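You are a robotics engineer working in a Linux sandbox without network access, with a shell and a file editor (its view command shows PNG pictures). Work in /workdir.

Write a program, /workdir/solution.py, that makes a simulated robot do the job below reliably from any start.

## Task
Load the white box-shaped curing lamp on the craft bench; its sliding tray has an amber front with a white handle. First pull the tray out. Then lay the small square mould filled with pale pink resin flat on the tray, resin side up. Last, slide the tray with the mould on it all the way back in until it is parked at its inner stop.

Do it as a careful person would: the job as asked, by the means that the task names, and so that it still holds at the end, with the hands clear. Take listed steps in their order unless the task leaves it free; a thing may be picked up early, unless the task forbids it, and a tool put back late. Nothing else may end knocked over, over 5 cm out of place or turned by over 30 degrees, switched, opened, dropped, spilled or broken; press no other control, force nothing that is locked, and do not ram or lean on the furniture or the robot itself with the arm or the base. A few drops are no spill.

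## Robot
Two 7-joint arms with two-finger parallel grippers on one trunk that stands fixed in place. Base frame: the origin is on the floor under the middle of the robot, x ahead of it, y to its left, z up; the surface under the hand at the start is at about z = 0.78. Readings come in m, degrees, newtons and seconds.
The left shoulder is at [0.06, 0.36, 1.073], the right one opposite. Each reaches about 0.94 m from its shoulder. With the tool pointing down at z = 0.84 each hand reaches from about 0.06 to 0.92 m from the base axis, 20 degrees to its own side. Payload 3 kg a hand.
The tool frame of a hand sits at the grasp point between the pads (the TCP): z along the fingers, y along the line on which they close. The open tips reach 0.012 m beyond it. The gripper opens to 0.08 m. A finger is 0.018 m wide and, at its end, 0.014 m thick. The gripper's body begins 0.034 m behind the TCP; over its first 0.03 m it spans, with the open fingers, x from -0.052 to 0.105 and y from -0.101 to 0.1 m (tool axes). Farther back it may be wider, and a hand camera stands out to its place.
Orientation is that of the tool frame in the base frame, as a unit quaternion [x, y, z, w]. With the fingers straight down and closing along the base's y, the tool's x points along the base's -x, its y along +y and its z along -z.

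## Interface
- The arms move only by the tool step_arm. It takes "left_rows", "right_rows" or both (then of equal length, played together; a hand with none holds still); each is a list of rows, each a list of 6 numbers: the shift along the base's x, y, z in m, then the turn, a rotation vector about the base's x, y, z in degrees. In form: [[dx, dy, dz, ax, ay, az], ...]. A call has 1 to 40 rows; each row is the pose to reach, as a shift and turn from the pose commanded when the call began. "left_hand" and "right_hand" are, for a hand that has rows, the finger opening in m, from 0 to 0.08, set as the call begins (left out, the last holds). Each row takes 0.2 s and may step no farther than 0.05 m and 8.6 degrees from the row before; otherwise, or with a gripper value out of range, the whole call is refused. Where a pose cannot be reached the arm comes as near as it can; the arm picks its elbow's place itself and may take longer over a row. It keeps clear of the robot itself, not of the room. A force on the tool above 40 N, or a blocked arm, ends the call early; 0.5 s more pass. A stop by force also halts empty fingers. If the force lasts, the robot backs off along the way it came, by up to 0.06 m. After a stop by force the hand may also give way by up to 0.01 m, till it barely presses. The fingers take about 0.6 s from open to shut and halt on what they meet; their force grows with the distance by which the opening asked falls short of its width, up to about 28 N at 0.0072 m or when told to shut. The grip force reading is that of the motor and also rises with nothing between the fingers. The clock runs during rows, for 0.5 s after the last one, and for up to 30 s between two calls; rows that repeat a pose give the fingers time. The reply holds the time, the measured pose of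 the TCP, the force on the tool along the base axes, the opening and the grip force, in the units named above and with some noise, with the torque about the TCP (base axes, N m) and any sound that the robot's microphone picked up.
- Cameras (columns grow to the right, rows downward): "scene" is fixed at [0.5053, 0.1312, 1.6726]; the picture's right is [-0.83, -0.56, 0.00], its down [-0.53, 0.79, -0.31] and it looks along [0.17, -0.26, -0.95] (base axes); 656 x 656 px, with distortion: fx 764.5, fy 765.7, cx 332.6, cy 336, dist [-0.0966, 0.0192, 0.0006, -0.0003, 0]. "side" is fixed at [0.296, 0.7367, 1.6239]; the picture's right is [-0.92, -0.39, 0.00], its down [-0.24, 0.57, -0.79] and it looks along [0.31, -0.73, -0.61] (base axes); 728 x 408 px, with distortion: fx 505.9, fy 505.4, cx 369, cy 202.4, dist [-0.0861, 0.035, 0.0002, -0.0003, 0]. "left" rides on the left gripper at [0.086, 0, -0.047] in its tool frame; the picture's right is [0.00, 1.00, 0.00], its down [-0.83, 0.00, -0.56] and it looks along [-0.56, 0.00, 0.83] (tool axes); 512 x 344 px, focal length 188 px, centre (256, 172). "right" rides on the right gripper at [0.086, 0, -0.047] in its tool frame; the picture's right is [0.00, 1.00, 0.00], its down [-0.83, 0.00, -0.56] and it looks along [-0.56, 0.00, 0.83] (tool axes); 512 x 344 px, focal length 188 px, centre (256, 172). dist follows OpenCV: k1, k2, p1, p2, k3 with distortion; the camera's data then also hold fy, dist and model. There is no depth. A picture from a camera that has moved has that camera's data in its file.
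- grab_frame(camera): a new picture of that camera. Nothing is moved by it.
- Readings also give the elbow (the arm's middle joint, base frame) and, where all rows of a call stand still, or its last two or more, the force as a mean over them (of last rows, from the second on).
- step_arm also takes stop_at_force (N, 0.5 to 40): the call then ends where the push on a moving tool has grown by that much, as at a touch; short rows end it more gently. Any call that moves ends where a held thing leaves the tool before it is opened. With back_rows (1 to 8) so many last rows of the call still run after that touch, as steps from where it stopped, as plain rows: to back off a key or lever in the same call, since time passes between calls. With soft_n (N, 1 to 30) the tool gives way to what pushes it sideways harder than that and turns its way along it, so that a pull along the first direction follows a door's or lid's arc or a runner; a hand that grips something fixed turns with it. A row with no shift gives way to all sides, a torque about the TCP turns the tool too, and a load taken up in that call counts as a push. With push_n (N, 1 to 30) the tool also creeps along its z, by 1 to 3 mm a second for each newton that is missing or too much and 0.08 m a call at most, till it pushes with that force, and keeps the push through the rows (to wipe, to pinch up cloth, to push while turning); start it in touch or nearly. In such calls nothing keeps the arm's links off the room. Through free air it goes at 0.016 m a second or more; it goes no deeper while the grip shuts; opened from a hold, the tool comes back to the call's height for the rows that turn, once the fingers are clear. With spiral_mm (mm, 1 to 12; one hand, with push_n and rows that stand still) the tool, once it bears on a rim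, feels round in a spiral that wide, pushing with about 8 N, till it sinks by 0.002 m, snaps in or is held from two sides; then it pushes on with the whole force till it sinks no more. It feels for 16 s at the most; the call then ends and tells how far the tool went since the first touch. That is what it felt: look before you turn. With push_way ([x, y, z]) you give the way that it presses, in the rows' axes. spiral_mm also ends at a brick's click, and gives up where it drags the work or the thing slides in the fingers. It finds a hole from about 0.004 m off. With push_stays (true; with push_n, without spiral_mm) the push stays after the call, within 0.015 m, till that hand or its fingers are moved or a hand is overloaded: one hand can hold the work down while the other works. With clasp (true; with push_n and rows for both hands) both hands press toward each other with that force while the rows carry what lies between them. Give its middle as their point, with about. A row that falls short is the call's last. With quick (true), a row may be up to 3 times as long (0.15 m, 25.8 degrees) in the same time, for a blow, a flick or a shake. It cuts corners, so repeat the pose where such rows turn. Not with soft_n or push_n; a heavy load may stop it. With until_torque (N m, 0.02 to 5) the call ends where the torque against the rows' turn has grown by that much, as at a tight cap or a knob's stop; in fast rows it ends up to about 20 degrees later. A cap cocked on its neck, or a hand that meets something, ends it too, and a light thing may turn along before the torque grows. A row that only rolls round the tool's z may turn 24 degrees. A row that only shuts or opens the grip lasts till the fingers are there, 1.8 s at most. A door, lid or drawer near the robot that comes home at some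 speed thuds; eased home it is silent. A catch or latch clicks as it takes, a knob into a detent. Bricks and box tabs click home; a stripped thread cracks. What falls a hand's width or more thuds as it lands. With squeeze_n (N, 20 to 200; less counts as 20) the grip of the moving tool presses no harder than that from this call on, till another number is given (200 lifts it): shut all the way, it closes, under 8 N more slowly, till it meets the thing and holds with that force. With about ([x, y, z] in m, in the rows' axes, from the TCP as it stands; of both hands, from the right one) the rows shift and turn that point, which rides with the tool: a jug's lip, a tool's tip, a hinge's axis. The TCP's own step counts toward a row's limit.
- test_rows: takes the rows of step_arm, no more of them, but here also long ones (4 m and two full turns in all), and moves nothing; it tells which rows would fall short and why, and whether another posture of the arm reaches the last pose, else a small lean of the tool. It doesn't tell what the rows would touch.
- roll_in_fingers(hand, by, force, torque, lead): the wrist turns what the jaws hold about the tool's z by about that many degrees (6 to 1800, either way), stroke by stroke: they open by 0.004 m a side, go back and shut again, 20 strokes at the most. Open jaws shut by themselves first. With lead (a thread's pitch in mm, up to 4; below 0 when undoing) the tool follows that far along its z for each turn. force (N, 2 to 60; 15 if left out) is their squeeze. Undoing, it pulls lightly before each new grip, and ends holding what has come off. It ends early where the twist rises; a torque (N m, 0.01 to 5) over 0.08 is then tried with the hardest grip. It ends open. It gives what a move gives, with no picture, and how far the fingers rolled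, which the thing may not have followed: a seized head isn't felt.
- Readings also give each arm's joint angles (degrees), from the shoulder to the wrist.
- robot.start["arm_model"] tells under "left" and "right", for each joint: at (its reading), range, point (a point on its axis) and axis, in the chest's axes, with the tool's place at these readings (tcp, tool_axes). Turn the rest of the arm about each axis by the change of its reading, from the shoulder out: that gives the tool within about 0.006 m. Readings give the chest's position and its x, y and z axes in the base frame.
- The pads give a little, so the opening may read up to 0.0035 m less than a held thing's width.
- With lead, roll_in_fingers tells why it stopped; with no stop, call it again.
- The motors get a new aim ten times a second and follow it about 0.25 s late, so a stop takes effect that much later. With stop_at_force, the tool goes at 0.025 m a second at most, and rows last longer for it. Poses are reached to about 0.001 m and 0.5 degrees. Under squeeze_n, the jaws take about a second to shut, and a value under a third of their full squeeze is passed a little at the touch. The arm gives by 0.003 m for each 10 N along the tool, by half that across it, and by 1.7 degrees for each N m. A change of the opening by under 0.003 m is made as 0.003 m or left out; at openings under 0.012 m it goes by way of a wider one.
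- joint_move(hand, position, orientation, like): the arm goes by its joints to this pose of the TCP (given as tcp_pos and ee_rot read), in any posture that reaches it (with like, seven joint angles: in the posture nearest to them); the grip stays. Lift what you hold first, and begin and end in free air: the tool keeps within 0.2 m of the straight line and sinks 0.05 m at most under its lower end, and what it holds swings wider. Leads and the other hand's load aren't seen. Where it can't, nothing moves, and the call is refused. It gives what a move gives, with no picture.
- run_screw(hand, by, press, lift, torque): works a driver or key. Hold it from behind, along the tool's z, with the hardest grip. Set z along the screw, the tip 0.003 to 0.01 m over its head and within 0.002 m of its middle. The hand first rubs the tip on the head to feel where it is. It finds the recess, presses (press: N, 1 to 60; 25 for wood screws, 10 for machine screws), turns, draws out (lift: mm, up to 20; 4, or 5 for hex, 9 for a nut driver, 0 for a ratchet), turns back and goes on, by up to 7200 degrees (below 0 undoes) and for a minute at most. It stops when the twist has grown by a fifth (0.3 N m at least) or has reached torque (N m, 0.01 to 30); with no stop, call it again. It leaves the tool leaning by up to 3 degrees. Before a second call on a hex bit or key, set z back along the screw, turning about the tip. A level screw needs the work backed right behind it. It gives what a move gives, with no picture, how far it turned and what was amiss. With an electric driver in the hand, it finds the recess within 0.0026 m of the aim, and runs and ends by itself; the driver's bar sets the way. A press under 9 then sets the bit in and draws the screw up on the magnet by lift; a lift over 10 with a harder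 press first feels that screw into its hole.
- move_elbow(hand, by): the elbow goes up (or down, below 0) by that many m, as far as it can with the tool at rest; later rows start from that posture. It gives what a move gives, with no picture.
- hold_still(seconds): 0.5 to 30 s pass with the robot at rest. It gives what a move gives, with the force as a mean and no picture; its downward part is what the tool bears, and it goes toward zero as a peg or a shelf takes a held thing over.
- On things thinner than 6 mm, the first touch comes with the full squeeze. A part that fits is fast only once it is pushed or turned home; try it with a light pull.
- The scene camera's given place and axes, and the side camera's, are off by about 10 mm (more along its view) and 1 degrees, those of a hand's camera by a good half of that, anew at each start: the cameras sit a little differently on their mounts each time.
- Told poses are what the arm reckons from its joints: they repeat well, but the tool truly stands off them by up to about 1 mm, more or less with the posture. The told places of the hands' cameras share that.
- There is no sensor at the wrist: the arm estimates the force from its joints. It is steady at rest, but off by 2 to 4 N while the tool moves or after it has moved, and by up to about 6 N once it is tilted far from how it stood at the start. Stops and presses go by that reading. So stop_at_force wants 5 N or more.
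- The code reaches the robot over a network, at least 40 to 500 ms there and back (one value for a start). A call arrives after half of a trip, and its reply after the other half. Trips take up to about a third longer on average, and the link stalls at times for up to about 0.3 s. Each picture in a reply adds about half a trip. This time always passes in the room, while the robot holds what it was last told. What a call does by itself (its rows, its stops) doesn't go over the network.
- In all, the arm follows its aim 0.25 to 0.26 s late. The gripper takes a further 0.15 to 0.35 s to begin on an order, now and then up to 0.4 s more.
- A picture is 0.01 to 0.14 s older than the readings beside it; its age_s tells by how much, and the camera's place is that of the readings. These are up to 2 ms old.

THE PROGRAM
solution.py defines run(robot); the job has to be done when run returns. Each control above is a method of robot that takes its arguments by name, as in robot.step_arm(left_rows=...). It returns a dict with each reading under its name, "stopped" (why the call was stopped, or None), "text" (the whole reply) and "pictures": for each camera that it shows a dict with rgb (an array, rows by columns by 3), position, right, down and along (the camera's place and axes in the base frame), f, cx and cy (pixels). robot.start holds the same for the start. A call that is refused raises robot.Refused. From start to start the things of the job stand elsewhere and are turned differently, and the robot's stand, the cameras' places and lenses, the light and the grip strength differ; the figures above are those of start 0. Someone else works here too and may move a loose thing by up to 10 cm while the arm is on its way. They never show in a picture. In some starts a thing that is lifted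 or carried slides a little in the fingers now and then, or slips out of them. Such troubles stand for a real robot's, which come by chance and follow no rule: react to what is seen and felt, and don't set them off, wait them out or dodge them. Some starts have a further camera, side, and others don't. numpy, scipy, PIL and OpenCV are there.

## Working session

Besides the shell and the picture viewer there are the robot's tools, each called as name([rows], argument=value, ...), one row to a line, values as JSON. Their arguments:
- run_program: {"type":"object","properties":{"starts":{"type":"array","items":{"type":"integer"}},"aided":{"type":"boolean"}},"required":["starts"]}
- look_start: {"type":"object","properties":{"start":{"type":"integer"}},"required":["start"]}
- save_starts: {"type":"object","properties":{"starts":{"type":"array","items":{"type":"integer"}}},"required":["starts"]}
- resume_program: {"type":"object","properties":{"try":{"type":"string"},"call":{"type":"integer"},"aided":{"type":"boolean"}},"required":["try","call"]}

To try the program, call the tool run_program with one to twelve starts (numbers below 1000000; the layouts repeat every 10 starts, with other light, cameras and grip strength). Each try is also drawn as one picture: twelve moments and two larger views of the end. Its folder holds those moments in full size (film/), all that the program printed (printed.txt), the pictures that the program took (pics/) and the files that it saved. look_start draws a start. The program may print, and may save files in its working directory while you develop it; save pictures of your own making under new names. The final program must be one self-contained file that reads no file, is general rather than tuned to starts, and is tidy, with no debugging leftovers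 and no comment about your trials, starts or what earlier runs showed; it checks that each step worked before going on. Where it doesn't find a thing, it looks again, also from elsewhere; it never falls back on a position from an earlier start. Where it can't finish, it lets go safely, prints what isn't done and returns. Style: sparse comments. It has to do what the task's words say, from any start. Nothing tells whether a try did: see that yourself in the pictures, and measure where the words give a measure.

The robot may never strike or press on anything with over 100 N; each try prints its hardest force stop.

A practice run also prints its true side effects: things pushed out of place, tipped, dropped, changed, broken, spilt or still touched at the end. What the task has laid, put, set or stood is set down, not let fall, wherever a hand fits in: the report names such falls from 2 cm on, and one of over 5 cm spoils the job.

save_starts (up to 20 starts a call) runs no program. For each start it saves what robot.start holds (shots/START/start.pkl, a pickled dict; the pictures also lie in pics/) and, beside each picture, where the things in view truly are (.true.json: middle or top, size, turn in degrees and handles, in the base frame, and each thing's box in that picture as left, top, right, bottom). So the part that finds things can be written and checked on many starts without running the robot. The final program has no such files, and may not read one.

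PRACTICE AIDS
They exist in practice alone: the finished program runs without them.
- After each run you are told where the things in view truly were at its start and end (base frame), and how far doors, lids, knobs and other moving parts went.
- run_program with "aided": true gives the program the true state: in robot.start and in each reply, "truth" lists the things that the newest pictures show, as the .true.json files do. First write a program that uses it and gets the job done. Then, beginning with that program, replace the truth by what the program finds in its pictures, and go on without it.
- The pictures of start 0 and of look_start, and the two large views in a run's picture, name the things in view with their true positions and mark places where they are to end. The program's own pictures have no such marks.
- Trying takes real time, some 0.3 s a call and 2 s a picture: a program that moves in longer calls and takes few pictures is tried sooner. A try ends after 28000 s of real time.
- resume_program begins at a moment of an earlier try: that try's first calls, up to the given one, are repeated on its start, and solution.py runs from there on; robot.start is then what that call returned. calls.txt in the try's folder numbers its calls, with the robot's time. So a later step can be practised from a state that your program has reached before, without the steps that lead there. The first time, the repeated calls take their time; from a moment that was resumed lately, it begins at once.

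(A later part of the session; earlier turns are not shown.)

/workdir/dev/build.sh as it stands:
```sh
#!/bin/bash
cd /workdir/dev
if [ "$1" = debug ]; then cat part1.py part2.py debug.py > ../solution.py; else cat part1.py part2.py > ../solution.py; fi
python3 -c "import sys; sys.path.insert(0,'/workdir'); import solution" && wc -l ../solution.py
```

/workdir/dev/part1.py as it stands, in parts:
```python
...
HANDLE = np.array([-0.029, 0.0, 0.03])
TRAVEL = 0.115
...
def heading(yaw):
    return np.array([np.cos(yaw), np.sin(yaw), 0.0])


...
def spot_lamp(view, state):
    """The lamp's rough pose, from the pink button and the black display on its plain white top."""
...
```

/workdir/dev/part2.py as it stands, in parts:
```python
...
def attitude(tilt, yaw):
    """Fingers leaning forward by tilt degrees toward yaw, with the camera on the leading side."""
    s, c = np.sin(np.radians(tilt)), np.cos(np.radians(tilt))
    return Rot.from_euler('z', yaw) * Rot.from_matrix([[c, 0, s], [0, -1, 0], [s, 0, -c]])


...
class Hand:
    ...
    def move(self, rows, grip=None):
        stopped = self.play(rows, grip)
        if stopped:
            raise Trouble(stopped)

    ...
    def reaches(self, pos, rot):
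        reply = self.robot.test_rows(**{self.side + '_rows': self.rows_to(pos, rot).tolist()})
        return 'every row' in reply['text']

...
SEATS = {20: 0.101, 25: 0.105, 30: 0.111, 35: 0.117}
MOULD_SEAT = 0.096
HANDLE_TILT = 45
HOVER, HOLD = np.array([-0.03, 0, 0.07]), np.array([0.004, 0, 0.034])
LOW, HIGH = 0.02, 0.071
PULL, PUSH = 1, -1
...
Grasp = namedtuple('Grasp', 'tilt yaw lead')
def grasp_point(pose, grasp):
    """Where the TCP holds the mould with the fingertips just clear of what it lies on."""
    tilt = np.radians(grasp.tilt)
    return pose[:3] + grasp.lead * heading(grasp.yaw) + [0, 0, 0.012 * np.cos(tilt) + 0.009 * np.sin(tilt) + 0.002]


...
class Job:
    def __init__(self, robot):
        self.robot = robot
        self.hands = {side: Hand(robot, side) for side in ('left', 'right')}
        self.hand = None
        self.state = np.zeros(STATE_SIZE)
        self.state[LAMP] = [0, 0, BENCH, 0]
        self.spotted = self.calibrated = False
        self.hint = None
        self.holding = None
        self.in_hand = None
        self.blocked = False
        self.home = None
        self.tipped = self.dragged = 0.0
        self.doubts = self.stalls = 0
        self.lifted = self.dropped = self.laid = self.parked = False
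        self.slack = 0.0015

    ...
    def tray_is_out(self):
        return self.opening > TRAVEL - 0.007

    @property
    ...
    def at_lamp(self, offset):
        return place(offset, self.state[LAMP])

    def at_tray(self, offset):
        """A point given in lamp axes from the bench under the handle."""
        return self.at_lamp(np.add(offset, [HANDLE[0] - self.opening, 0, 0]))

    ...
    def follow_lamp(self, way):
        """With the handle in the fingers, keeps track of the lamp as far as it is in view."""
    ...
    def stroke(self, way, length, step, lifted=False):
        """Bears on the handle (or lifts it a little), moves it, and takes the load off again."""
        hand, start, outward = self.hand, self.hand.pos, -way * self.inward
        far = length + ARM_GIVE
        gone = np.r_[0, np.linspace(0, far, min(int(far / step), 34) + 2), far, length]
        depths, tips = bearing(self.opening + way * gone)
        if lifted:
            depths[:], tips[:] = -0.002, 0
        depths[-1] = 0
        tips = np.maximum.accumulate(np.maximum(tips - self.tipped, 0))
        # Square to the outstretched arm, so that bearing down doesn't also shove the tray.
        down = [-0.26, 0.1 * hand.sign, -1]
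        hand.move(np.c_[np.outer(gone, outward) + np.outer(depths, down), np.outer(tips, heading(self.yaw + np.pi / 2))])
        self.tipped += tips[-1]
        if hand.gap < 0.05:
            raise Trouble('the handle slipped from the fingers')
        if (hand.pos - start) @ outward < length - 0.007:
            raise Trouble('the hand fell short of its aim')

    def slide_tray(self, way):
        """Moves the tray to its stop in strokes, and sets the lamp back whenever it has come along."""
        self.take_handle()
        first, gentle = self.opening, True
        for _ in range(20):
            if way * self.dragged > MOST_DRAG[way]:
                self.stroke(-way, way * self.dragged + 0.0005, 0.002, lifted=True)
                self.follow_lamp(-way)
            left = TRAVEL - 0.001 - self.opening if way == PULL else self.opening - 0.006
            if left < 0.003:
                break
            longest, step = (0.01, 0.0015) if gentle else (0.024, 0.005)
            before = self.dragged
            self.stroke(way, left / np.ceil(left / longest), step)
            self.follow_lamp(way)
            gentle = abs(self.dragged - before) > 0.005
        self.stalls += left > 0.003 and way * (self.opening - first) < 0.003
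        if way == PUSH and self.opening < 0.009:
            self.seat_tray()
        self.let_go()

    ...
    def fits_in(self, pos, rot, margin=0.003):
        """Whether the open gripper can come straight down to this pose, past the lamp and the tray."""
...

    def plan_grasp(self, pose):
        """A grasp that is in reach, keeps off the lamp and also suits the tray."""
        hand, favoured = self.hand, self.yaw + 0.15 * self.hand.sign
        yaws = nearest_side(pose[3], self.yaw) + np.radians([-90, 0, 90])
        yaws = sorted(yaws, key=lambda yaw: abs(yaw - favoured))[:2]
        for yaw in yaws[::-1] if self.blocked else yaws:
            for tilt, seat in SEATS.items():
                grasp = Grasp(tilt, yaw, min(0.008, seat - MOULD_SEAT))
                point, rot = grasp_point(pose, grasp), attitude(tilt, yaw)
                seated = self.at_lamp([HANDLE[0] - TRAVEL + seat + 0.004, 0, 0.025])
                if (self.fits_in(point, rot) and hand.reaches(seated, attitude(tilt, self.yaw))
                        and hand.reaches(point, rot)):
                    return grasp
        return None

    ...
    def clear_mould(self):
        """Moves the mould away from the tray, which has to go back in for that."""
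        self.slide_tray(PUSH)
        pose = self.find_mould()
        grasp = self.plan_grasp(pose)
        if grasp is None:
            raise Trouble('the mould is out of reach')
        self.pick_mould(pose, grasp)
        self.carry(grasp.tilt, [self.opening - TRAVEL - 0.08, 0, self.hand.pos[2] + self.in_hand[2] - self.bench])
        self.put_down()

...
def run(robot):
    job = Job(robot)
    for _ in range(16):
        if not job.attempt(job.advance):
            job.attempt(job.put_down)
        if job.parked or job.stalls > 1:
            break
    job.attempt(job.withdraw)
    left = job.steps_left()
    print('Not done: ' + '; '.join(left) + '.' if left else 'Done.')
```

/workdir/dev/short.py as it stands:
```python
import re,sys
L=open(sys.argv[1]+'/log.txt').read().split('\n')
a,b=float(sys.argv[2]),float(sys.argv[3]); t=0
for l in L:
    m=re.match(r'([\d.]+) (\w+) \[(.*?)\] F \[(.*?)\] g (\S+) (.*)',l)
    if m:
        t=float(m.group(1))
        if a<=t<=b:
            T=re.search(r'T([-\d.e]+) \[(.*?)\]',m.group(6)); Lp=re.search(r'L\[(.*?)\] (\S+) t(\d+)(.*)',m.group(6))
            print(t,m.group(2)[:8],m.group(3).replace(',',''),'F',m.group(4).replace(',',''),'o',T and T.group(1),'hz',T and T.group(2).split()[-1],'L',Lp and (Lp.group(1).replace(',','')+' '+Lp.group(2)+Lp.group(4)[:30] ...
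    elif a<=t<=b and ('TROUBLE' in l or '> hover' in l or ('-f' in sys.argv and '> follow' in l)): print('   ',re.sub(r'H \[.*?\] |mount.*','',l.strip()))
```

```bash
cd /workdir && python3 dev/short.py runs/028_start33 74 200 -f | cut -c1-170 | head -90; cat dev/debug.py; cat dev/sum.sh
```

```text
74.7 grip 0.8198 -0.0497 0.8072 F -0.2 0.3 1.7 o None hz None L None
76.2 let_go 0.8193 -0.0493 0.8664 F 0.4 0.4 1.5 o None hz None L None
77.1 rise_to 0.8195 -0.0499 0.8807 F 0.1 0.5 1.1 o None hz None L None
78.9 survey_l 0.7135 -0.0491 0.9415 F 0.3 0.2 0.3 o None hz None L None
80.7 hover_at 0.6881 -0.0477 0.8509 F -0.1 1.9 0.0 o None hz None L None
    > hover_at_handle  yaw -0.50 open 110.7 drag 2.4 
82.8 take_han 0.7214 -0.0485 0.8143 F -0.7 1.2 -0.2 o None hz None L None
83.7 take_han 0.7224 -0.0501 0.8141 F -0.2 1.4 -0.4 o None hz None L None
84.6 take_han 0.7227 -0.0491 0.8153 F -1.7 1.5 -0.1 o None hz None L None
86.7 grip 0.7225 -0.0493 0.8154 F 1.2 -0.2 -0.1 o None hz None L None
89.8 stroke 0.731 -0.0485 0.8164 F 0.7 0.6 0.0 o None hz None L None
    > follow_lamp  yaw -0.51 open 102.4 drag 2.0 
92.7 stroke 0.7504 -0.0488 0.8164 F 0.1 1.4 3.3 o None hz None L None
    > follow_lamp  yaw -0.52 open 82.6 drag 2.4 
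95.5 stroke 0.7701 -0.0491 0.8164 F 0.0 -0.1 3.9 o None hz None L None
    > follow_lamp  yaw -0.54 open 62.5 drag 2.8 
98.3 stroke 0.7883 -0.0495 0.8163 F -1.3 -0.7 3.0 o None hz None L None
    > follow_lamp  yaw -0.56 open 44.1 drag 3.0 
101.3 stroke 0.8071 -0.0498 0.8162 F -4.3 0.2 3.2 o None hz None L None
    > follow_lamp  yaw -0.70 open 25.4 drag 2.9 
104.1 stroke 0.8269 -0.05 0.816 F -3.1 0.0 3.6 o None hz None L None
    TROUBLE follow_lamp the lamp is not where it was
106.5 grip 0.8274 -0.0506 0.8153 F -1.7 0.7 1.5 o None hz None L None
107.9 let_go 0.7973 -0.0503 0.8541 F 0.0 0.5 0.8 o None hz None L None
109.0 rise_to 0.7974 -0.0496 0.8816 F 0.4 1.5 0.7 o None hz None L None
110.3 survey_l 0.7128 -0.0516 0.9399 F 0.6 0.4 -0.2 o None hz None L None
113.1 hover_at 0.7925 -0.0477 0.8511 F 1.2 0.5 1.1 o None hz None L None
    > hover_at_handle  yaw -0.89 open 6.0 drag 2.4 
116.1 take_han 0.8274 -0.0505 0.8149 F -2.9 1.0 2.2 o None hz None L None
117.0 take_han 0.8271 -0.0503 0.8145 F -0.9 -0.2 2.5 o None hz None L None
119.1 grip 0.8271 -0.05 0.8141 F -0.8 0.1 2.2 o None hz None L None
126.0 stroke 0.8344 -0.0501 0.814 F -3.3 0.3 0.6 o None hz None L None
128.1 grip 0.8354 -0.05 0.8146 F -0.9 0.9 0.0 o None hz None L None
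129.6 let_go 0.8053 -0.0501 0.8548 F -0.5 0.8 0.5 o None hz None L None
130.4 hover_at 0.8013 -0.0483 0.8505 F 0.7 0.4 1.8 o None hz None L None
    > hover_at_handle  yaw -0.88 open 0.4 drag 0.5 
132.5 grip 0.8015 -0.049 0.8506 F 0.1 0.4 1.5 o None hz None L None
133.8 rise_to 0.8017 -0.0492 0.8995 F -0.2 0.7 0.7 o None hz None L None
135.3 withdraw 0.6821 -0.0481 0.9797 F 0.7 0.8 1.0 o None hz None L None


import pickle, sys, traceback
np.set_printoptions(precision=4, suppress=True, linewidth=200)
_run = run
def run(robot):
    log = open('log.txt', 'w'); shots = []; truth = {}; jobs = []
    def say(*a): print(*a, file=log, flush=True)
    def note(r):
        for t in r.get('truth') or []: truth[t['name']] = t
    def brief():
        m, t, l = truth.get('filled resin mould'), truth.get('curing tray'), truth.get('uv lamp')
        return ' '.join([f"M{m['centre']} {m['yaw']} t{m['tilt']}" if m else '', f"T{t['now']} {t['handles'][0]}" if t else '', f"L{l['centre']} {l['yaw']} t{l['tilt']}" if l else ''])
    note(robot.start)
    class R:
        start = robot.start; Refused = robot.Refused
        def step_arm(s, **k):
            r = robot.step_arm(**k); note(r); h = 'left' if 'left_rows' in k else 'right'
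            say(r['clock'], [f.name for f in traceback.extract_stack()[:-1] if f.name not in ('play', 'go', 'shift', 'move', 'trace')][-1], r[h + '_tcp_pos'], 'F', r[h + '_force'], 'g', r[h + '_finger_gap'], brief(), r['stopped'] or '', *[x for x in r['text'].split('\n') if 'sound' in x or 'heard' in x])
            s.last = r; return r
        def test_rows(s, **k):
            r = robot.test_rows(**k); say('  test', r['text'][:60]); return r
        def grab_frame(s, camera):
            r = robot.grab_frame(camera=camera); note(r); j = jobs[0]
            tag = [f.name for f in traceback.extract_stack()[:-1] if f.name != 'look'][-1]
            shots.append(dict(cam=camera, tag=tag, pic=r['pictures'][camera], state={k: v for k, v in s.last.items() if k not in ('pictures', 'truth')}, truth=dict(truth), est=j.state.copy()))
            say('  shot', len(shots) - 1, tag, camera); return r
    init = Job.__init__
    def spy(self, r): init(self, r); jobs.append(self)
    Job.__init__ = spy
    def wrap(name):
        f = getattr(Job, name)
        def g(self, *a, **k):
            try: r = f(self, *a, **k)
            except Trouble as e: say('  TROUBLE', name, e); raise
            s = self.state
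            say('  >', name, '' if isinstance(r, View) or r is None else r, *(() if 'mould' in name or 'grasp' in name else ('H', self.at_tray([0, 0, 0.03]), 'yaw %.2f open %.1f drag %.1f' % (np.degrees(s[9]), 1000 * s[10], 1000 * self.dragged), 'mount', (s[:6] * [1e3, 1e3, 1e3, 57.3, 57.3, 57.3]).round(1) if name in ('hover_at_handle', 'survey_lamp') else '')))
            return r
        setattr(Job, name, g)
    for n in ('survey_lamp', 'hover_at_handle', 'follow_lamp', 'measure_mould', 'mould_on_tray', 'plan_grasp', 'check_held'):
        if hasattr(Job, n): wrap(n)
    try: _run(R())
    finally: pickle.dump(shots, open('shots.pkl', 'wb'))
#!/bin/bash
# summary of debug runs
for d in "$@"; do
python3 - $d <<'P'
import re,sys
L=open(sys.argv[1]+'/log.txt').read().split('\n')
lam=[re.search(r'L\[([-\d.]+), ([-\d.]+), [-\d.]+\] ([-\d.]+) t(\d+)',l) for l in L]; lam=[[float(x) for x in m.groups()] for m in lam if m]
x0=lam[0][0]
print(sys.argv[1][5:],'lamp dx %.0f..%.0f end %.0f yaw %.0f tilt<=%d'%(1000*min(l[0]-x0 for l in lam),1000*max(l[0]-x0 for l in lam),1000*(lam[-1][0]-x0),lam[-1][2]-lam[0][2],max(l[3] for l in lam)),
 '| hover open',[re.search(r'open (\S+)',l).group(1) for l in L if '> hover' in l],'|',[l.strip()[8:70] for l in L if 'TROUBLE' in l],[l.split()[1]+':'+l[l.index('heard'):] for l in L if 'heard' in l])
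P
done
```

```bash
cd /workdir/dev && cp part2.py part2_v5.py && python3 - <<'E'
s=open('part2.py').read()
def rep(a,b):
    global s
    assert s.count(a)==1,(a,s.count(a))
    s=s.replace(a,b)
rep("""MOULD_SEAT = 0.096
""","""MOULD_SEAT = 0.096
LEAST_OUT = 0.096
""")
rep("self.doubts = self.stalls = 0","self.doubts = self.futile_strokes = 0")
rep("""        return self.opening > TRAVEL - 0.007
""","""        \"\"\"At its outer stop or, if it binds before that, far enough for the hand.\"\"\"
        return self.opening > (LEAST_OUT if self.futile_strokes > 2 else TRAVEL - 0.007)
""")
rep("""        hand.move(np.c_[np.outer(gone, outward) + np.outer(depths, down), np.outer(tips, heading(self.yaw + np.pi / 2))])
""","""        turns = np.outer(tips, heading(self.yaw + np.pi / 2))
        hand.move(np.c_[np.outer(gone, outward) + np.outer(depths, down), turns])
""")
rep("""        first, gentle = self.opening, True
""","""        gentle = True
""")
rep("""            if left < 0.003:
                break
""","""            if left < 0.003 or (way == PULL and self.futile_strokes > 2 and self.tray_is_out):
                break
""")
rep("""            before = self.dragged
            self.stroke(way, left / np.ceil(left / longest), step)
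            self.follow_lamp(way)
            gentle = abs(self.dragged - before) > 0.005
        self.stalls += left > 0.003 and way * (self.opening - first) < 0.003
""","""            opening, dragged = self.opening, self.dragged
            self.stroke(way, left / np.ceil(left / longest), step)
            self.follow_lamp(way)
            gentle = abs(self.dragged - dragged) > 0.005
            self.futile_strokes = 0 if way * (self.opening - opening) > 0.002 else self.futile_strokes + 1
""")
rep("""    def plan_grasp(self, pose):
        \"\"\"A grasp that is in reach, keeps off the lamp and also suits the tray.\"\"\"
        hand, favoured = self.hand, self.yaw + 0.15 * self.hand.sign
""","""    def tilts_for_tray(self):
        return [tilt for tilt, seat in SEATS.items() if seat < self.opening + 0.01
                and self.hand.reaches(self.at_tray([seat + 0.002, 0, 0.025]), attitude(tilt, self.yaw))]

    def plan_grasp(self, pose, tilts):
        \"\"\"A grasp at one of the tilts that is in reach and keeps off the lamp.\"\"\"
        favoured = self.yaw + 0.15 * self.hand.sign
""")
rep("""            for tilt, seat in SEATS.items():
                grasp = Grasp(tilt, yaw, min(0.008, seat - MOULD_SEAT))
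                point, rot = grasp_point(pose, grasp), attitude(tilt, yaw)
                seated = self.at_lamp([HANDLE[0] - TRAVEL + seat + 0.004, 0, 0.025])
                if (self.fits_in(point, rot) and hand.reaches(seated, attitude(tilt, self.yaw))
                        and hand.reaches(point, rot)):
                    return grasp
""","""            for tilt in tilts:
                grasp = Grasp(tilt, yaw, min(0.008, SEATS[tilt] - MOULD_SEAT))
                point, rot = grasp_point(pose, grasp), attitude(tilt, yaw)
                if self.fits_in(point, rot) and self.hand.reaches(point, rot):
                    return grasp
""")
rep("""        grasp = self.plan_grasp(pose)
        if grasp is None:""","""        grasp = self.plan_grasp(pose, SEATS)
        if grasp is None:""")
rep("""        grasp = self.plan_grasp(pose)
        if grasp is not None:""","""        grasp = self.plan_grasp(pose, self.tilts_for_tray())
        if grasp is not None:""")
rep("job.stalls > 1","job.futile_strokes > 35")
open('part2.py','w').write(s)
E
./build.sh debug; grep -n "test " ../runs/028_start3[0-9]/log.txt | cut -c1-110 | head -40
```

```text
1028 ../solution.py
../runs/028_start30/log.txt:45:  test every row is in reach
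../runs/028_start30/log.txt:49:  test right hand would fall short: row 9 (row 9: the arm is stretc
../runs/028_start30/log.txt:50:  test every row is in reach
../runs/028_start30/log.txt:51:  test every row is in reach
../runs/028_start31/log.txt:43:  test every row is in reach
../runs/028_start31/log.txt:47:  test every row is in reach
../runs/028_start31/log.txt:48:  test every row is in reach
../runs/028_start32/log.txt:44:  test every row is in reach
../runs/028_start32/log.txt:48:  test every row is in reach
../runs/028_start32/log.txt:49:  test every row is in reach
../runs/028_start32/log.txt:85:  test every row is in reach
../runs/028_start32/log.txt:89:  test every row is in reach
../runs/028_start32/log.txt:90:  test every row is in reach
../runs/028_start32/log.txt:118:  test every row is in reach
../runs/028_start32/log.txt:152:  test every row is in reach
../runs/028_start32/log.txt:156:  test every row is in reach
../runs/028_start32/log.txt:157:  test every row is in reach
../runs/028_start33/log.txt:45:  test every row is in reach
../runs/028_start33/log.txt:49:  test every row is in reach
../runs/028_start33/log.txt:50:  test every row is in reach
../runs/028_start34/log.txt:40:  test every row is in reach
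../runs/028_start34/log.txt:44:  test every row is in reach
../runs/028_start34/log.txt:45:  test every row is in reach
../runs/028_start35/log.txt:80:  test every row is in reach
../runs/028_start35/log.txt:84:  test every row is in reach
../runs/028_start35/log.txt:85:  test every row is in reach
../runs/028_start36/log.txt:48:  test every row is in reach
../runs/028_start36/log.txt:52:  test every row is in reach
../runs/028_start36/log.txt:53:  test every row is in reach
../runs/028_start37/log.txt:49:  test every row is in reach
../runs/028_start37/log.txt:53:  test every row is in reach
../runs/028_start37/log.txt:54:  test every row is in reach
../runs/028_start38/log.txt:43:  test every row is in reach
../runs/028_start38/log.txt:47:  test right hand would fall short: row 10 (row 10: the arm is stre
../runs/028_start38/log.txt:48:  test every row is in reach
../runs/028_start38/log.txt:49:  test every row is in reach
../runs/028_start39/log.txt:42:  test every row is in reach
../runs/028_start39/log.txt:46:  test every row is in reach
../runs/028_start39/log.txt:47:  test every row is in reach
../runs/028_start39/log.txt:63:  test every row is in reach
```

```bash
cd /workdir && diff dev/part2_v5.py dev/part2.py; tail -5 solution.py; ls runs | tail -12
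```

```text
102a103
> LEAST_OUT = 0.096
144c145
<         self.doubts = self.stalls = 0
---
>         self.doubts = self.futile_strokes = 0
162c163,164
<         return self.opening > TRAVEL - 0.007
---
>         """At its outer stop or, if it binds before that, far enough for the hand."""
>         return self.opening > (LEAST_OUT if self.futile_strokes > 2 else TRAVEL - 0.007)
320c322,323
<         hand.move(np.c_[np.outer(gone, outward) + np.outer(depths, down), np.outer(tips, heading(self.yaw + np.pi / 2))])
---
>         turns = np.outer(tips, heading(self.yaw + np.pi / 2))
>         hand.move(np.c_[np.outer(gone, outward) + np.outer(depths, down), turns])
330c333
<         first, gentle = self.opening, True
---
>         gentle = True
336c339
<             if left < 0.003:
---
>             if left < 0.003 or (way == PULL and self.futile_strokes > 2 and self.tray_is_out):
339c342
<             before = self.dragged
---
>             opening, dragged = self.opening, self.dragged
342,343c345,346
<             gentle = abs(self.dragged - before) > 0.005
<         self.stalls += left > 0.003 and way * (self.opening - first) < 0.003
---
>             gentle = abs(self.dragged - dragged) > 0.005
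>             self.futile_strokes = 0 if way * (self.opening - opening) > 0.002 else self.futile_strokes + 1
440,442c443,449
<     def plan_grasp(self, pose):
<         """A grasp that is in reach, keeps off the lamp and also suits the tray."""
<         hand, favoured = self.hand, self.yaw + 0.15 * self.hand.sign
---
>     def tilts_for_tray(self):
>         return [tilt for tilt, seat in SEATS.items() if seat < self.opening + 0.01
>                 and self.hand.reaches(self.at_tray([seat + 0.002, 0, 0.025]), attitude(tilt, self.yaw))]
> 
>     def plan_grasp(self, pose, tilts):
>         """A grasp at one of the tilts that is in reach and keeps off the lamp."""
>         favoured = self.yaw + 0.15 * self.hand.sign
446,447c453,454
<             for tilt, seat in SEATS.items():
<                 grasp = Grasp(tilt, yaw, min(0.008, seat - MOULD_SEAT))
---
>             for tilt in tilts:
>                 grasp = Grasp(tilt, yaw, min(0.008, SEATS[tilt] - MOULD_SEAT))
449,451c456
<                 seated = self.at_lamp([HANDLE[0] - TRAVEL + seat + 0.004, 0, 0.025])
<                 if (self.fits_in(point, rot) and hand.reaches(seated, attitude(tilt, self.yaw))
<                         and hand.reaches(point, rot)):
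---
>                 if self.fits_in(point, rot) and self.hand.reaches(point, rot):
508c513
<         grasp = self.plan_grasp(pose)
---
>         grasp = self.plan_grasp(pose, SEATS)
533c538
<         grasp = self.plan_grasp(pose)
---
>         grasp = self.plan_grasp(pose, self.tilts_for_tray())
588c593
<         if job.parked or job.stalls > 1:
---
>         if job.parked or job.futile_strokes > 35:
        setattr(Job, name, g)
    for n in ('survey_lamp', 'hover_at_handle', 'follow_lamp', 'measure_mould', 'mould_on_tray', 'plan_grasp', 'check_held'):
        if hasattr(Job, n): wrap(n)
    try: _run(R())
    finally: pickle.dump(shots, open('shots.pkl', 'wb'))
026_start17
027_start12
028_start30
028_start31
028_start32
028_start33
028_start34
028_start35
028_start36
028_start37
028_start38
028_start39
```

run_program(starts=[32], aided=true)

```text
start 32: the program ran to its end; ended at 105 s after 83 calls; force stops 0; side effects: none; picture: runs/029_start32/film.png
truly, at the start (base frame, m): curing tray middle [0.894, 0.0, 0.797], slid to 0.0 (shut 0.0, open 0.115); filled resin mould middle [0.58, -0.082, 0.785], turned -47.0 degrees; curing tray bed top [0.915, 0.0, 0.789], turned -90.0 degrees; rubber stamp middle [0.645, -0.31, 0.812], turned -112.0 degrees; heart bead board middle [0.652, 0.225, 0.783], turned -76.0 degrees; fish bead board middle [0.672, 0.125, 0.783], turned -109.0 degrees; brooch middle [0.642, -0.22, 0.785], turned -90.0 degrees; ink pad middle [0.73, -0.33, 0.787], turned -81.0 degrees; label roll middle [0.688, 0.318, 0.805], turned -90.0 degrees; ultrasonic cleaner start button middle [0.814, -0.278, 0.828], slid to -0.0 (shut 0.0, open 0.002); label roll middle [0.638, 0.37, 0.805], turned -90.0 degrees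; heat press heat dial middle [0.782, 0.226, 0.838], turned to 0.0 degrees (shut 0.0, open 180.0); order card middle [0.69, -0.45, 0.78], turned -90.0 degrees; bangle middle [0.69, -0.15, 0.786], turned -90.0 degrees; ultrasonic cleaner lid middle [0.894, -0.25, 0.869], turned to -0.0 degrees (shut 0.0, open 100.0); spent label roll middle [0.648, 0.438, 0.805], turned -90.0 degrees
truly, at the end (base frame, m): curing tray middle [0.897, 0.001, 0.797], slid to 0.0 (shut 0.0, open 0.115); filled resin mould middle [0.93, -0.001, 0.794], turned -1.0 degrees; fish bead board middle [0.672, 0.125, 0.783], turned -109.0 degrees; uv lamp start button middle [0.897, -0.044, 0.865], slid to -0.0 (shut 0.0, open 0.002); bangle middle [0.69, -0.15, 0.786], turned -90.0 degrees; heat press heat dial middle [0.782, 0.226, 0.838], turned to 0.0 degrees (shut 0.0, open 180.0); uv lamp middle [0.938, 0.0, 0.822], turned -90.0 degrees; heart bead board middle [0.652, 0.225, 0.783], turned -76.0 degrees; brooch middle [0.642, -0.22, 0.785], turned -90.0 degrees; label roll middle [0.638, 0.37, 0.805], turned -90.0 degrees; spent label roll middle [0.648, 0.438, 0.805], turned -90.0 degrees; ultrasonic cleaner start button middle [0.814, -0.278, 0.828], slid to -0.0 (shut 0.0, open 0.002); ultrasonic cleaner lid middle [0.894, -0.25, 0.869], turned to -0.0 degrees (shut 0.0, open 100.0); label roll middle [0.688, 0.318, 0.805], turned -90.0 degrees; rubber stamp middle [0.645, -0.31, 0.812], turned -112.0 degrees; ultrasonic cleaner middle [0.89, -0.25, 0.823], turned -90.0 degrees
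truly, parts that move: curing tray slides from 0 (shut) to 115 (open) mm: 0 at the start, 0 to 112.8 on the way, 0 at the end; ultrasonic cleaner start button slides from 0 (shut) to 2 (open) mm: -0 at the start, -0 to -0 on the way, -0 at the end; heat press heat dial turns from 0 (shut) to 180 (open) degrees: 0 at the start, 0 to 0 on the way, 0 at the end; ultrasonic cleaner lid turns from 0 (shut) to 100 (open) degrees: -0 at the start, -0 to -0 on the way, -0 at the end; calculator clear key slides from 0 (shut) to 2 (open) mm: -0 at the start, -0 to -0 on the way, -0 at the end; calculator one key slides from 0 (shut) to 2 (open) mm: -0 at the start, -0 to -0 on the way, -0 at the end; calculator four key slides from 0 (shut) to 2 (open) mm: -0 at the start, -0 to -0 on the way, -0 at the end; uv lamp start button slides from 0 (shut) to 2 (open) mm: -0 at the start, -0 to -0 on the way, -0 at the end
Done.
```

```bash
cd /workdir && awk 'NR>100 && NR<150' runs/028_start32/calls.txt | cut -c1-120
```

```text
101 115.2 s step_arm
102 116.3 s step_arm
103 117.5 s step_arm
104 117.5 s test_rows
105 119.2 s step_arm
106 119.2 s grab_frame
107 119.4 s test_rows
108 119.5 s test_rows
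109 121.2 s step_arm
110 121.3 s grab_frame
111 122.3 s step_arm
112 122.3 s grab_frame
113 123.7 s step_arm
114 125.7 s step_arm
115 128.2 s step_arm
116 129.4 s step_arm
117 131.1 s step_arm
118 132.7 s step_arm
119 135.4 s step_arm
120 137.4 s step_arm
121 138.8 s step_arm
122 139.7 s step_arm
123 141.2 s step_arm
124 141.2 s grab_frame
125 142.9 s step_arm
126 142.9 s grab_frame
127 144.6 s step_arm
128 145.3 s step_arm
129 146.1 s step_arm
130 148.1 s step_arm
131 151.0 s step_arm
132 151.1 s grab_frame
133 153.5 s step_arm
134 153.5 s grab_frame
135 155.9 s step_arm
136 155.9 s grab_frame
137 157.9 s step_arm
138 160.2 s step_arm
139 161.4 s step_arm
140 162.3 s step_arm
141 163.3 s step_arm
142 163.3 s grab_frame
143 164.9 s step_arm
144 165.0 s grab_frame
145 166.6 s step_arm
146 167.4 s step_arm
147 168.1 s step_arm
148 170.1 s step_arm
149 173.0 s step_arm
```

resume_program(try="028_start32", call=141, aided=true)

```text
start 32: the program crashed; ended at 163 s after 0 calls; force stops 0; side effects: none; picture: runs/030_start32/film.png
truly, at the start (base frame, m): curing tray middle [0.894, 0.0, 0.797], slid to 0.0 (shut 0.0, open 0.115); filled resin mould middle [0.58, -0.082, 0.785], turned -47.0 degrees; curing tray bed top [0.915, 0.0, 0.789], turned -90.0 degrees; rubber stamp middle [0.645, -0.31, 0.812], turned -112.0 degrees; heart bead board middle [0.652, 0.225, 0.783], turned -76.0 degrees; fish bead board middle [0.672, 0.125, 0.783], turned -109.0 degrees; brooch middle [0.642, -0.22, 0.785], turned -90.0 degrees; ink pad middle [0.73, -0.33, 0.787], turned -81.0 degrees; label roll middle [0.688, 0.318, 0.805], turned -90.0 degrees; ultrasonic cleaner start button middle [0.814, -0.278, 0.828], slid to -0.0 (shut 0.0, open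 0.002); label roll middle [0.638, 0.37, 0.805], turned -90.0 degrees; heat press heat dial middle [0.782, 0.226, 0.838], turned to 0.0 degrees (shut 0.0, open 180.0); order card middle [0.69, -0.45, 0.78], turned -90.0 degrees; bangle middle [0.69, -0.15, 0.786], turned -90.0 degrees; ultrasonic cleaner lid middle [0.894, -0.25, 0.869], turned to -0.0 degrees (shut 0.0, open 100.0); spent label roll middle [0.648, 0.438, 0.805], turned -90.0 degrees
truly, at the end (base frame, m): curing tray middle [0.844, -0.008, 0.797], slid to 0.0525 (shut 0.0, open 0.115); filled resin mould middle [0.638, 0.004, 0.785], turned -1.0 degrees; curing tray bed top [0.865, -0.007, 0.789], turned -88.0 degrees; fish bead board middle [0.672, 0.125, 0.783], turned -109.0 degrees; uv lamp start button middle [0.899, -0.051, 0.865], slid to -0.0 (shut 0.0, open 0.002); bangle middle [0.69, -0.15, 0.786], turned -90.0 degrees; uv lamp middle [0.938, -0.004, 0.822], turned -88.0 degrees; heat press heat dial middle [0.782, 0.226, 0.838], turned to 0.0 degrees (shut 0.0, open 180.0); heart bead board middle [0.652, 0.225, 0.783], turned -76.0 degrees; brooch middle [0.642, -0.22, 0.785], turned -90.0 degrees; ultrasonic cleaner lid middle [0.894, -0.25, 0.869], turned to -0.0 degrees (shut 0.0, open 100.0); ultrasonic cleaner start button middle [0.814, -0.278, 0.828], slid to -0.0 (shut 0.0, open 0.002); ultrasonic cleaner middle [0.89, -0.25, 0.823], turned -90.0 degrees; label roll middle [0.638, 0.37, 0.805], turned -90.0 degrees; spent label roll middle [0.648, 0.438, 0.805], turned -90.0 degrees; label roll middle [0.688, 0.318, 0.805], turned -90.0 degrees
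truly, parts that move: curing tray slides from 0 (shut) to 115 (open) mm: 0 at the start, 0 to 114.4 on the way, 52.5 at the end; ultrasonic cleaner start button slides from 0 (shut) to 2 (open) mm: -0 at the start, -0 to -0 on the way, -0 at the end; heat press heat dial turns from 0 (shut) to 180 (open) degrees: 0 at the start, 0 to 0 on the way, 0 at the end; ultrasonic cleaner lid turns from 0 (shut) to 100 (open) degrees: -0 at the start, -0 to -0 on the way, -0 at the end; calculator clear key slides from 0 (shut) to 2 (open) mm: -0 at the start, -0 to -0 on the way, -0 at the end; calculator one key slides from 0 (shut) to 2 (open) mm: -0 at the start, -0 to -0 on the way, -0 at the end; calculator four key slides from 0 (shut) to 2 (open) mm: -0 at the start, -0 to -0 on the way, -0 at the end; uv lamp start button slides from 0 (shut) to 2 (open) mm: -0 at the start, -0 to -0 on the way, -0 at the end
Traceback (most recent call last):
  File "solution.py", line 1027, in run
    try: _run(R())
         ~~~~^^^^^
  File "solution.py", line 979, in run
    if not job.attempt(job.advance):
           ~~~~~~~~~~~^^^^^^^^^^^^^
  File "solution.py", line 966, in attempt
    action()
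    ~~~~~~^^
  File "solution.py", line 945, in advance
    self.prepare()
    ~~~~~~~~~~~~^^
  File "solution.py", line 581, in prepare
    score, lamp = max((spot_lamp(view, self.state) for view in views), key=lambda found: found[0])
                  ~~~^^^^^^^^^^^^^^^^^^^^^^^^^^^^^^^^^^^^^^^^^^^^^^^^^^^^^^^^^^^^^^^^^^^^^^^^^^^^^
ValueError: max() iterable argument is empty
```

```bash
cd /workdir/dev && python3 - <<'E'
s=open('part2.py').read()
a="""        score, lamp = max((spot_lamp(view, self.state) for view in views), key=lambda found: found[0])
        if score > 1.2:
"""
b="""        lamps = [spot_lamp(view, self.state) for view in views]
        score, lamp = max(lamps, key=lambda found: found[0], default=(0, None))
        if score > 1.2:
"""
assert s.count(a)==1
open('part2.py','w').write(s.replace(a,b))
E
./build.sh debug
```

```text
1029 ../solution.py
```

resume_program(try="028_start32", call=142, aided=true)

```text
start 32: the program ran to its end; ended at 445 s after 206 calls; force stops 0; side effects: none; picture: runs/031_start32/film.png
truly, at the start (base frame, m): curing tray middle [0.894, 0.0, 0.797], slid to 0.0 (shut 0.0, open 0.115); filled resin mould middle [0.58, -0.082, 0.785], turned -47.0 degrees; curing tray bed top [0.915, 0.0, 0.789], turned -90.0 degrees; rubber stamp middle [0.645, -0.31, 0.812], turned -112.0 degrees; heart bead board middle [0.652, 0.225, 0.783], turned -76.0 degrees; fish bead board middle [0.672, 0.125, 0.783], turned -109.0 degrees; brooch middle [0.642, -0.22, 0.785], turned -90.0 degrees; ink pad middle [0.73, -0.33, 0.787], turned -81.0 degrees; label roll middle [0.688, 0.318, 0.805], turned -90.0 degrees; ultrasonic cleaner start button middle [0.814, -0.278, 0.828], slid to -0.0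 (shut 0.0, open 0.002); label roll middle [0.638, 0.37, 0.805], turned -90.0 degrees; heat press heat dial middle [0.782, 0.226, 0.838], turned to 0.0 degrees (shut 0.0, open 180.0); order card middle [0.69, -0.45, 0.78], turned -90.0 degrees; bangle middle [0.69, -0.15, 0.786], turned -90.0 degrees; ultrasonic cleaner lid middle [0.894, -0.25, 0.869], turned to -0.0 degrees (shut 0.0, open 100.0); spent label roll middle [0.648, 0.438, 0.805], turned -90.0 degrees
truly, at the end (base frame, m): curing tray middle [0.812, -0.028, 0.797], slid to 0.0806 (shut 0.0, open 0.115); filled resin mould middle [0.638, 0.004, 0.785], turned -1.0 degrees; curing tray bed top [0.833, -0.026, 0.789], turned -85.0 degrees; bangle middle [0.69, -0.15, 0.786], turned -90.0 degrees; brooch middle [0.642, -0.22, 0.785], turned -90.0 degrees; fish bead board middle [0.672, 0.125, 0.783], turned -109.0 degrees; uv lamp start button middle [0.897, -0.066, 0.865], slid to -0.0 (shut 0.0, open 0.002); rubber stamp middle [0.645, -0.31, 0.812], turned -112.0 degrees; label roll middle [0.638, 0.37, 0.805], turned -90.0 degrees; spent label roll middle [0.648, 0.438, 0.805], turned -90.0 degrees; heart bead board middle [0.652, 0.225, 0.783], turned -76.0 degrees; ultrasonic cleaner start button middle [0.814, -0.278, 0.828], slid to -0.0 (shut 0.0, open 0.002); heat press heat dial middle [0.782, 0.226, 0.838], turned to 0.0 degrees (shut 0.0, open 180.0); ink pad middle [0.73, -0.33, 0.787], turned -81.0 degrees; uv lamp middle [0.933, -0.017, 0.822], turned -85.0 degrees; ultrasonic cleaner lid middle [0.894, -0.25, 0.869], turned to -0.0 degrees (shut 0.0, open 100.0)
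truly, parts that move: curing tray slides from 0 (shut) to 115 (open) mm: 0 at the start, 0 to 80.6 on the way, 80.6 at the end; ultrasonic cleaner start button slides from 0 (shut) to 2 (open) mm: -0 at the start, -0 to -0 on the way, -0 at the end; heat press heat dial turns from 0 (shut) to 180 (open) degrees: 0 at the start, 0 to 0 on the way, 0 at the end; ultrasonic cleaner lid turns from 0 (shut) to 100 (open) degrees: -0 at the start, -0 to -0 on the way, -0 at the end; uv lamp start button slides from 0 (shut) to 2 (open) mm: -0 at the start, -0 to -0 on the way, -0 at the end; calculator clear key slides from 0 (shut) to 2 (open) mm: -0 at the start, -0 to -0 on the way, -0 at the end
Setback: stopped in row 8 (right hand): the held thing left the tool; the commanded pose is now the measured one
Not done: pull the tray out; lay the mould on the tray; slide the tray back in.
```

```bash
cd /workdir && python3 dev/short.py runs/031_start32 160 250 -f | cut -c1-200 | head -90
```

```text
164.2 prepare 0.45 0.42 1.0799 F -1.0 0.2 0.0 o 0.0525 hz 0.81 L 0.938 -0.004 0.822 -88.0 
167.6 prepare 0.5496 -0.2495 1.0208 F 0.7 0.1 -0.8 o 0.0525 hz 0.81 L 0.938 -0.004 0.822 -88.0 
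171.1 prepare 0.5508 -0.1496 1.0197 F 0.4 -1.2 -1.8 o 0.0525 hz 0.81 L 0.938 -0.004 0.822 -88.0 
172.8 survey_l 0.7154 -0.0063 0.9393 F -1.5 -0.9 -1.4 o 0.0525 hz 0.81 L 0.938 -0.004 0.822 -88.0 
174.5 hover_at 0.7522 -0.0103 0.8521 F -1.6 -0.5 0.2 o 0.0525 hz 0.81 L 0.938 -0.004 0.822 -88.0 
    > hover_at_handle  yaw 1.93 open 52.8 drag 0.0 
176.2 take_han 0.7867 -0.0105 0.8163 F -1.9 -1.0 -0.1 o 0.0521 hz 0.81 L 0.938 -0.004 0.822 -88.0 
178.2 grip 0.7867 -0.0108 0.8162 F -2.1 -1.4 -0.3 o 0.0521 hz 0.81 L 0.938 -0.004 0.822 -88.0 
181.2 stroke 0.7775 -0.0111 0.8166 F -1.6 1.6 -0.7 o 0.061 hz 0.81 L 0.938 -0.004 0.822 -88.0 
    > follow_lamp  yaw 1.94 open 61.9 drag 0.2 
183.4 stroke 0.7601 -0.0118 0.8167 F -3.2 0.5 1.2 o 0.078 hz 0.81 L 0.937 -0.004 0.822 -88.0 
    > follow_lamp  yaw 1.94 open 78.7 drag 0.8 
185.2 stroke 0.7629 -0.0121 0.8168 F 0.3 -0.4 0.3 o 0.0779 hz 0.81 L 0.94 -0.005 0.822 -88.0 
    > follow_lamp  yaw 1.91 open 78.7 drag -2.0 
188.0 stroke 0.7443 -0.0126 0.8154 F -1.3 -1.2 -3.1 o 0.0783 hz 0.815 L 0.93 -0.005 0.823 -88.0 
    > follow_lamp  yaw 1.91 open 87.6 drag 7.7 
190.7 stroke 0.7533 -0.0126 0.815 F 0.6 -0.9 -4.0 o 0.0783 hz 0.814 L 0.939 -0.004 0.823 -87.0 
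    > follow_lamp  yaw 1.93 open 87.5 drag -1.2 
193.7 stroke 0.7443 -0.0133 0.815 F -3.1 -1.5 -4.4 o 0.0783 hz 0.815 L 0.933 0.002 0.823 -85.0 
    > follow_lamp  yaw 1.93 open 83.7 drag 11.7 
196.8 stroke 0.7567 -0.0126 0.8151 F -0.8 -0.5 -2.0 o 0.0783 hz 0.816 L 0.945 0.007 0.823 -83.0 
    > follow_lamp  yaw 1.92 open 80.0 drag 2.9 
199.6 stroke 0.7473 -0.0128 0.8151 F -2.0 -1.4 -4.6 o 0.0783 hz 0.817 L 0.936 0.008 0.824 -83.0 
    > follow_lamp  yaw 1.92 open 79.5 drag 12.8 
201.8 stroke 0.758 -0.0122 0.817 F -3.0 -1.4 -3.4 o 0.0772 hz 0.812 L 0.959 0.003 0.822 -81.0 stopped in row 8 (right hand)
204.2 grip 0.7576 -0.012 0.8171 F -1.9 -0.9 -0.5 o 0.0772 hz 0.81 L 0.961 0.004 0.822 -81.0 
205.3 let_go 0.7279 -0.0137 0.8563 F -2.9 -1.7 -0.9 o 0.0772 hz 0.81 L 0.961 0.004 0.822 -81.0 
206.3 rise_to 0.7276 -0.0133 0.8829 F -1.2 -1.7 -2.5 o 0.0772 hz 0.81 L 0.961 0.004 0.822 -81.0 
207.2 survey_l 0.7075 -0.0143 0.9426 F -3.1 0.2 -1.3 o 0.0772 hz 0.81 L 0.961 0.004 0.822 -81.0 
208.9 hover_at 0.7542 -0.0313 0.8517 F -3.0 -1.3 -2.1 o 0.0772 hz 0.81 L 0.961 0.004 0.822 -81.0 
    > hover_at_handle  yaw 8.94 open 77.4 drag -24.2 
210.5 take_han 0.7879 -0.025 0.8175 F -2.2 -0.3 1.3 o 0.0771 hz 0.81 L 0.961 0.004 0.822 -81.0 
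211.3 take_han 0.7879 -0.0263 0.8153 F -3.6 -1.2 1.1 o 0.0771 hz 0.81 L 0.961 0.004 0.822 -81.0 
212.0 take_han 0.7887 -0.0266 0.817 F -2.2 -2.2 -1.2 o 0.0771 hz 0.81 L 0.962 0.004 0.822 -81.0 
214.0 grip 0.7884 -0.0262 0.8172 F -1.7 -2.4 1.5 o 0.0771 hz 0.81 L 0.962 0.003 0.822 -81.0 
216.9 stroke 0.7786 -0.0279 0.8176 F -5.1 -2.5 3.0 o 0.0771 hz 0.81 L 0.953 -0.001 0.822 -81.0 
    > follow_lamp  yaw 8.81 open 78.0 drag -15.0 
220.0 stroke 0.7702 -0.0298 0.8176 F -5.1 -1.4 2.1 o 0.0771 hz 0.81 L 0.945 -0.005 0.822 -82.0 
    > follow_lamp  yaw 8.72 open 78.1 drag -6.5 
223.0 stroke 0.7611 -0.031 0.8172 F -4.5 -2.8 3.2 o 0.0773 hz 0.81 L 0.936 -0.007 0.822 -82.0 
    > follow_lamp  yaw 8.67 open 78.3 drag 2.5 
225.1 stroke 0.7658 -0.0301 0.8173 F 0.9 -1.2 0.6 o 0.0772 hz 0.81 L 0.941 -0.006 0.822 -82.0 
    > follow_lamp  yaw 8.67 open 78.2 drag -2.2 
228.1 stroke 0.7553 -0.0314 0.8171 F -3.7 -1.9 0.9 o 0.0774 hz 0.81 L 0.931 -0.009 0.822 -83.0 
    > follow_lamp  yaw 8.63 open 78.3 drag 8.2 
230.8 stroke 0.7653 -0.03 0.8171 F 0.2 -0.4 -0.6 o 0.0774 hz 0.81 L 0.941 -0.008 0.822 -83.0 
    > follow_lamp  yaw 8.61 open 78.6 drag -2.2 
233.8 stroke 0.755 -0.0315 0.8168 F -5.4 -2.4 -0.7 o 0.0775 hz 0.81 L 0.931 -0.01 0.822 -83.0 
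    > follow_lamp  yaw 8.58 open 78.8 drag 8.0 
236.5 stroke 0.7651 -0.0293 0.8168 F 0.4 -0.5 0.1 o 0.0775 hz 0.81 L 0.941 -0.008 0.822 -83.0 
    > follow_lamp  yaw 8.60 open 78.7 drag -2.2 
239.5 stroke 0.7553 -0.0316 0.8165 F -2.2 -0.7 -0.1 o 0.0776 hz 0.81 L 0.932 -0.01 0.822 -83.0 
    > follow_lamp  yaw 8.56 open 79.1 drag 7.4 
242.1 stroke 0.7635 -0.0302 0.8165 F 0.4 -0.4 -1.5 o 0.0776 hz 0.81 L 0.94 -0.008 0.822 -83.0 
    > follow_lamp  yaw 8.58 open 79.0 drag -0.8 
245.1 stroke 0.7542 -0.0316 0.8163 F -3.5 0.7 -1.2 o 0.0777 hz 0.81 L 0.931 -0.011 0.822 -83.0 
    > follow_lamp  yaw 8.55 open 79.5 drag 8.1 
247.8 stroke 0.7635 -0.0301 0.8165 F 0.3 -0.5 -0.9 o 0.0777 hz 0.81 L 0.94 -0.009 0.822 -83.0 
    > follow_lamp  yaw 8.57 open 79.4 drag -1.2 
```

```bash
cd /workdir && cat dev/exp.sh; ls dev; grep -n "20[6-9]\.\|21[0-4]\." runs/031_start32/calls.txt | head -20
```

```text
#!/bin/bash
cd /workdir/dev; cat part1.py part2.py exp_head.py - > ../solution.py
aided.py
build.sh
debug.py
dims.json
exp.sh
exp_head.py
fitdims.py
head.py
mk.py
mounts.npy
part1.py
part1_v1.py
part2.py
part2_v1.py
part2_v4.py
part2_v5.py
short.py
stage.py
stage.sh
sum.sh
t1.py
t2.py
t5.py
t6.py
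t7.py
util.py
v.py
vis0.py
171:171 206.3 s step_arm
172:172 207.2 s step_arm
173:173 207.3 s grab_frame
174:174 208.9 s step_arm
175:175 208.9 s grab_frame
176:176 210.5 s step_arm
177:177 211.3 s step_arm
178:178 212.0 s step_arm
179:179 214.0 s step_arm
```

```bash
cd /workdir && cat dev/exp_head.py; python3 dev/short.py runs/031_start32 250 450 | cut -c1-140 | awk 'NR%6==0' | head -20
```

```text
import traceback
np.set_printoptions(precision=4, suppress=True, linewidth=200)
class Spy:
    def __init__(s, robot):
        s.r = robot; s.start = robot.start; s.Refused = robot.Refused; s.T = {}; s.note(robot.start); s.log = open('log.txt', 'w')
    def note(s, r):
        for t in r.get('truth') or []: s.T[t['name']] = t
        return r
    def step_arm(s, **k): s.last = s.note(s.r.step_arm(**k)); return s.last
    def test_rows(s, **k): return s.r.test_rows(**k)
    def grab_frame(s, **k): return s.note(s.r.grab_frame(**k))
    def say(s, *a): print(*a, file=s.log, flush=True)
    def show(s, tag, h='right'):
        t, l, r = s.T['curing tray'], s.T['uv lamp'], s.last
        s.say('%-16s tray %6.1f hz %.3f' % (tag, 1000 * t['now'], t['handles'][0][2]), 'L', l['centre'], l['yaw'], 't', l['tilt'], 'z %.4f' % r[h + '_tcp_pos'][2], 'pitch %.1f' % np.degrees(np.arccos(-Rot.from_quat(r[h + '_ee_rot']).as_matrix()[2, 2])), 'F', r[h + '_force'], 'Ty', r[h + '_torque'][1], 'g', r[h + '_finger_gap'], r[h + '_finger_force'], r['stopped'] or '')
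def begin(robot):
    s = Spy(robot); j = Job(s); j.prepare(); j.hover_at_handle(j.survey_lamp()); return s, j
def take(s, j, dx=0.004, dz=0.002, tilt=40):
    j.hand.go(j.at_handle([dx, 0, dz]), attitude(tilt, j.yaw), 0.01, 0.0007); j.holding = 'handle'; j.hand.grip(0.0, squeeze_n=200); s.show('grip')
265.5 stroke 0.7634 -0.0303 0.817 F -1.5 -1.0 -4.2 o 0.078 hz 0.811 L 0.941 -0.009 0.822 -83.0 
282.2 stroke 0.7639 -0.0304 0.8163 F 1.1 -1.2 -1.8 o 0.0782 hz 0.81 L 0.941 -0.009 0.822 -83.0 
298.6 stroke 0.7632 -0.0309 0.8169 F 0.2 0.1 -2.2 o 0.0786 hz 0.811 L 0.941 -0.009 0.822 -83.0 
314.9 stroke 0.7624 -0.0306 0.8164 F 1.9 -0.6 -4.4 o 0.0788 hz 0.81 L 0.941 -0.009 0.822 -83.0 
325.0 hover_at 0.7244 -0.037 0.8535 F -2.6 0.0 -2.5 o 0.0789 hz 0.81 L 0.932 -0.011 0.822 -83.0 
334.8 stroke 0.7534 -0.0322 0.8168 F -3.6 -0.1 1.5 o 0.0789 hz 0.81 L 0.931 -0.013 0.822 -84.0 
351.5 stroke 0.7535 -0.0323 0.8168 F -3.9 -0.2 -0.5 o 0.0791 hz 0.81 L 0.932 -0.016 0.822 -85.0 
367.6 stroke 0.7529 -0.0322 0.8165 F -2.8 1.0 -2.2 o 0.0794 hz 0.81 L 0.932 -0.017 0.822 -85.0 
383.9 stroke 0.7526 -0.0329 0.8162 F -2.8 -1.3 -1.3 o 0.0796 hz 0.81 L 0.932 -0.017 0.822 -85.0 
400.2 stroke 0.7525 -0.033 0.816 F -3.0 -0.3 -1.3 o 0.0799 hz 0.81 L 0.932 -0.017 0.822 -85.0 
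416.1 stroke 0.7512 -0.0326 0.8161 F -2.9 1.2 -3.8 o 0.0802 hz 0.81 L 0.932 -0.017 0.822 -85.0 
432.1 stroke 0.7516 -0.0325 0.8157 F -3.2 -0.6 -3.9 o 0.0805 hz 0.81 L 0.933 -0.017 0.822 -85.0 
443.4 rise_to 0.7214 -0.0358 0.902 F -1.6 0.0 -1.7 o 0.0806 hz 0.81 L 0.933 -0.017 0.822 -85.0 
```

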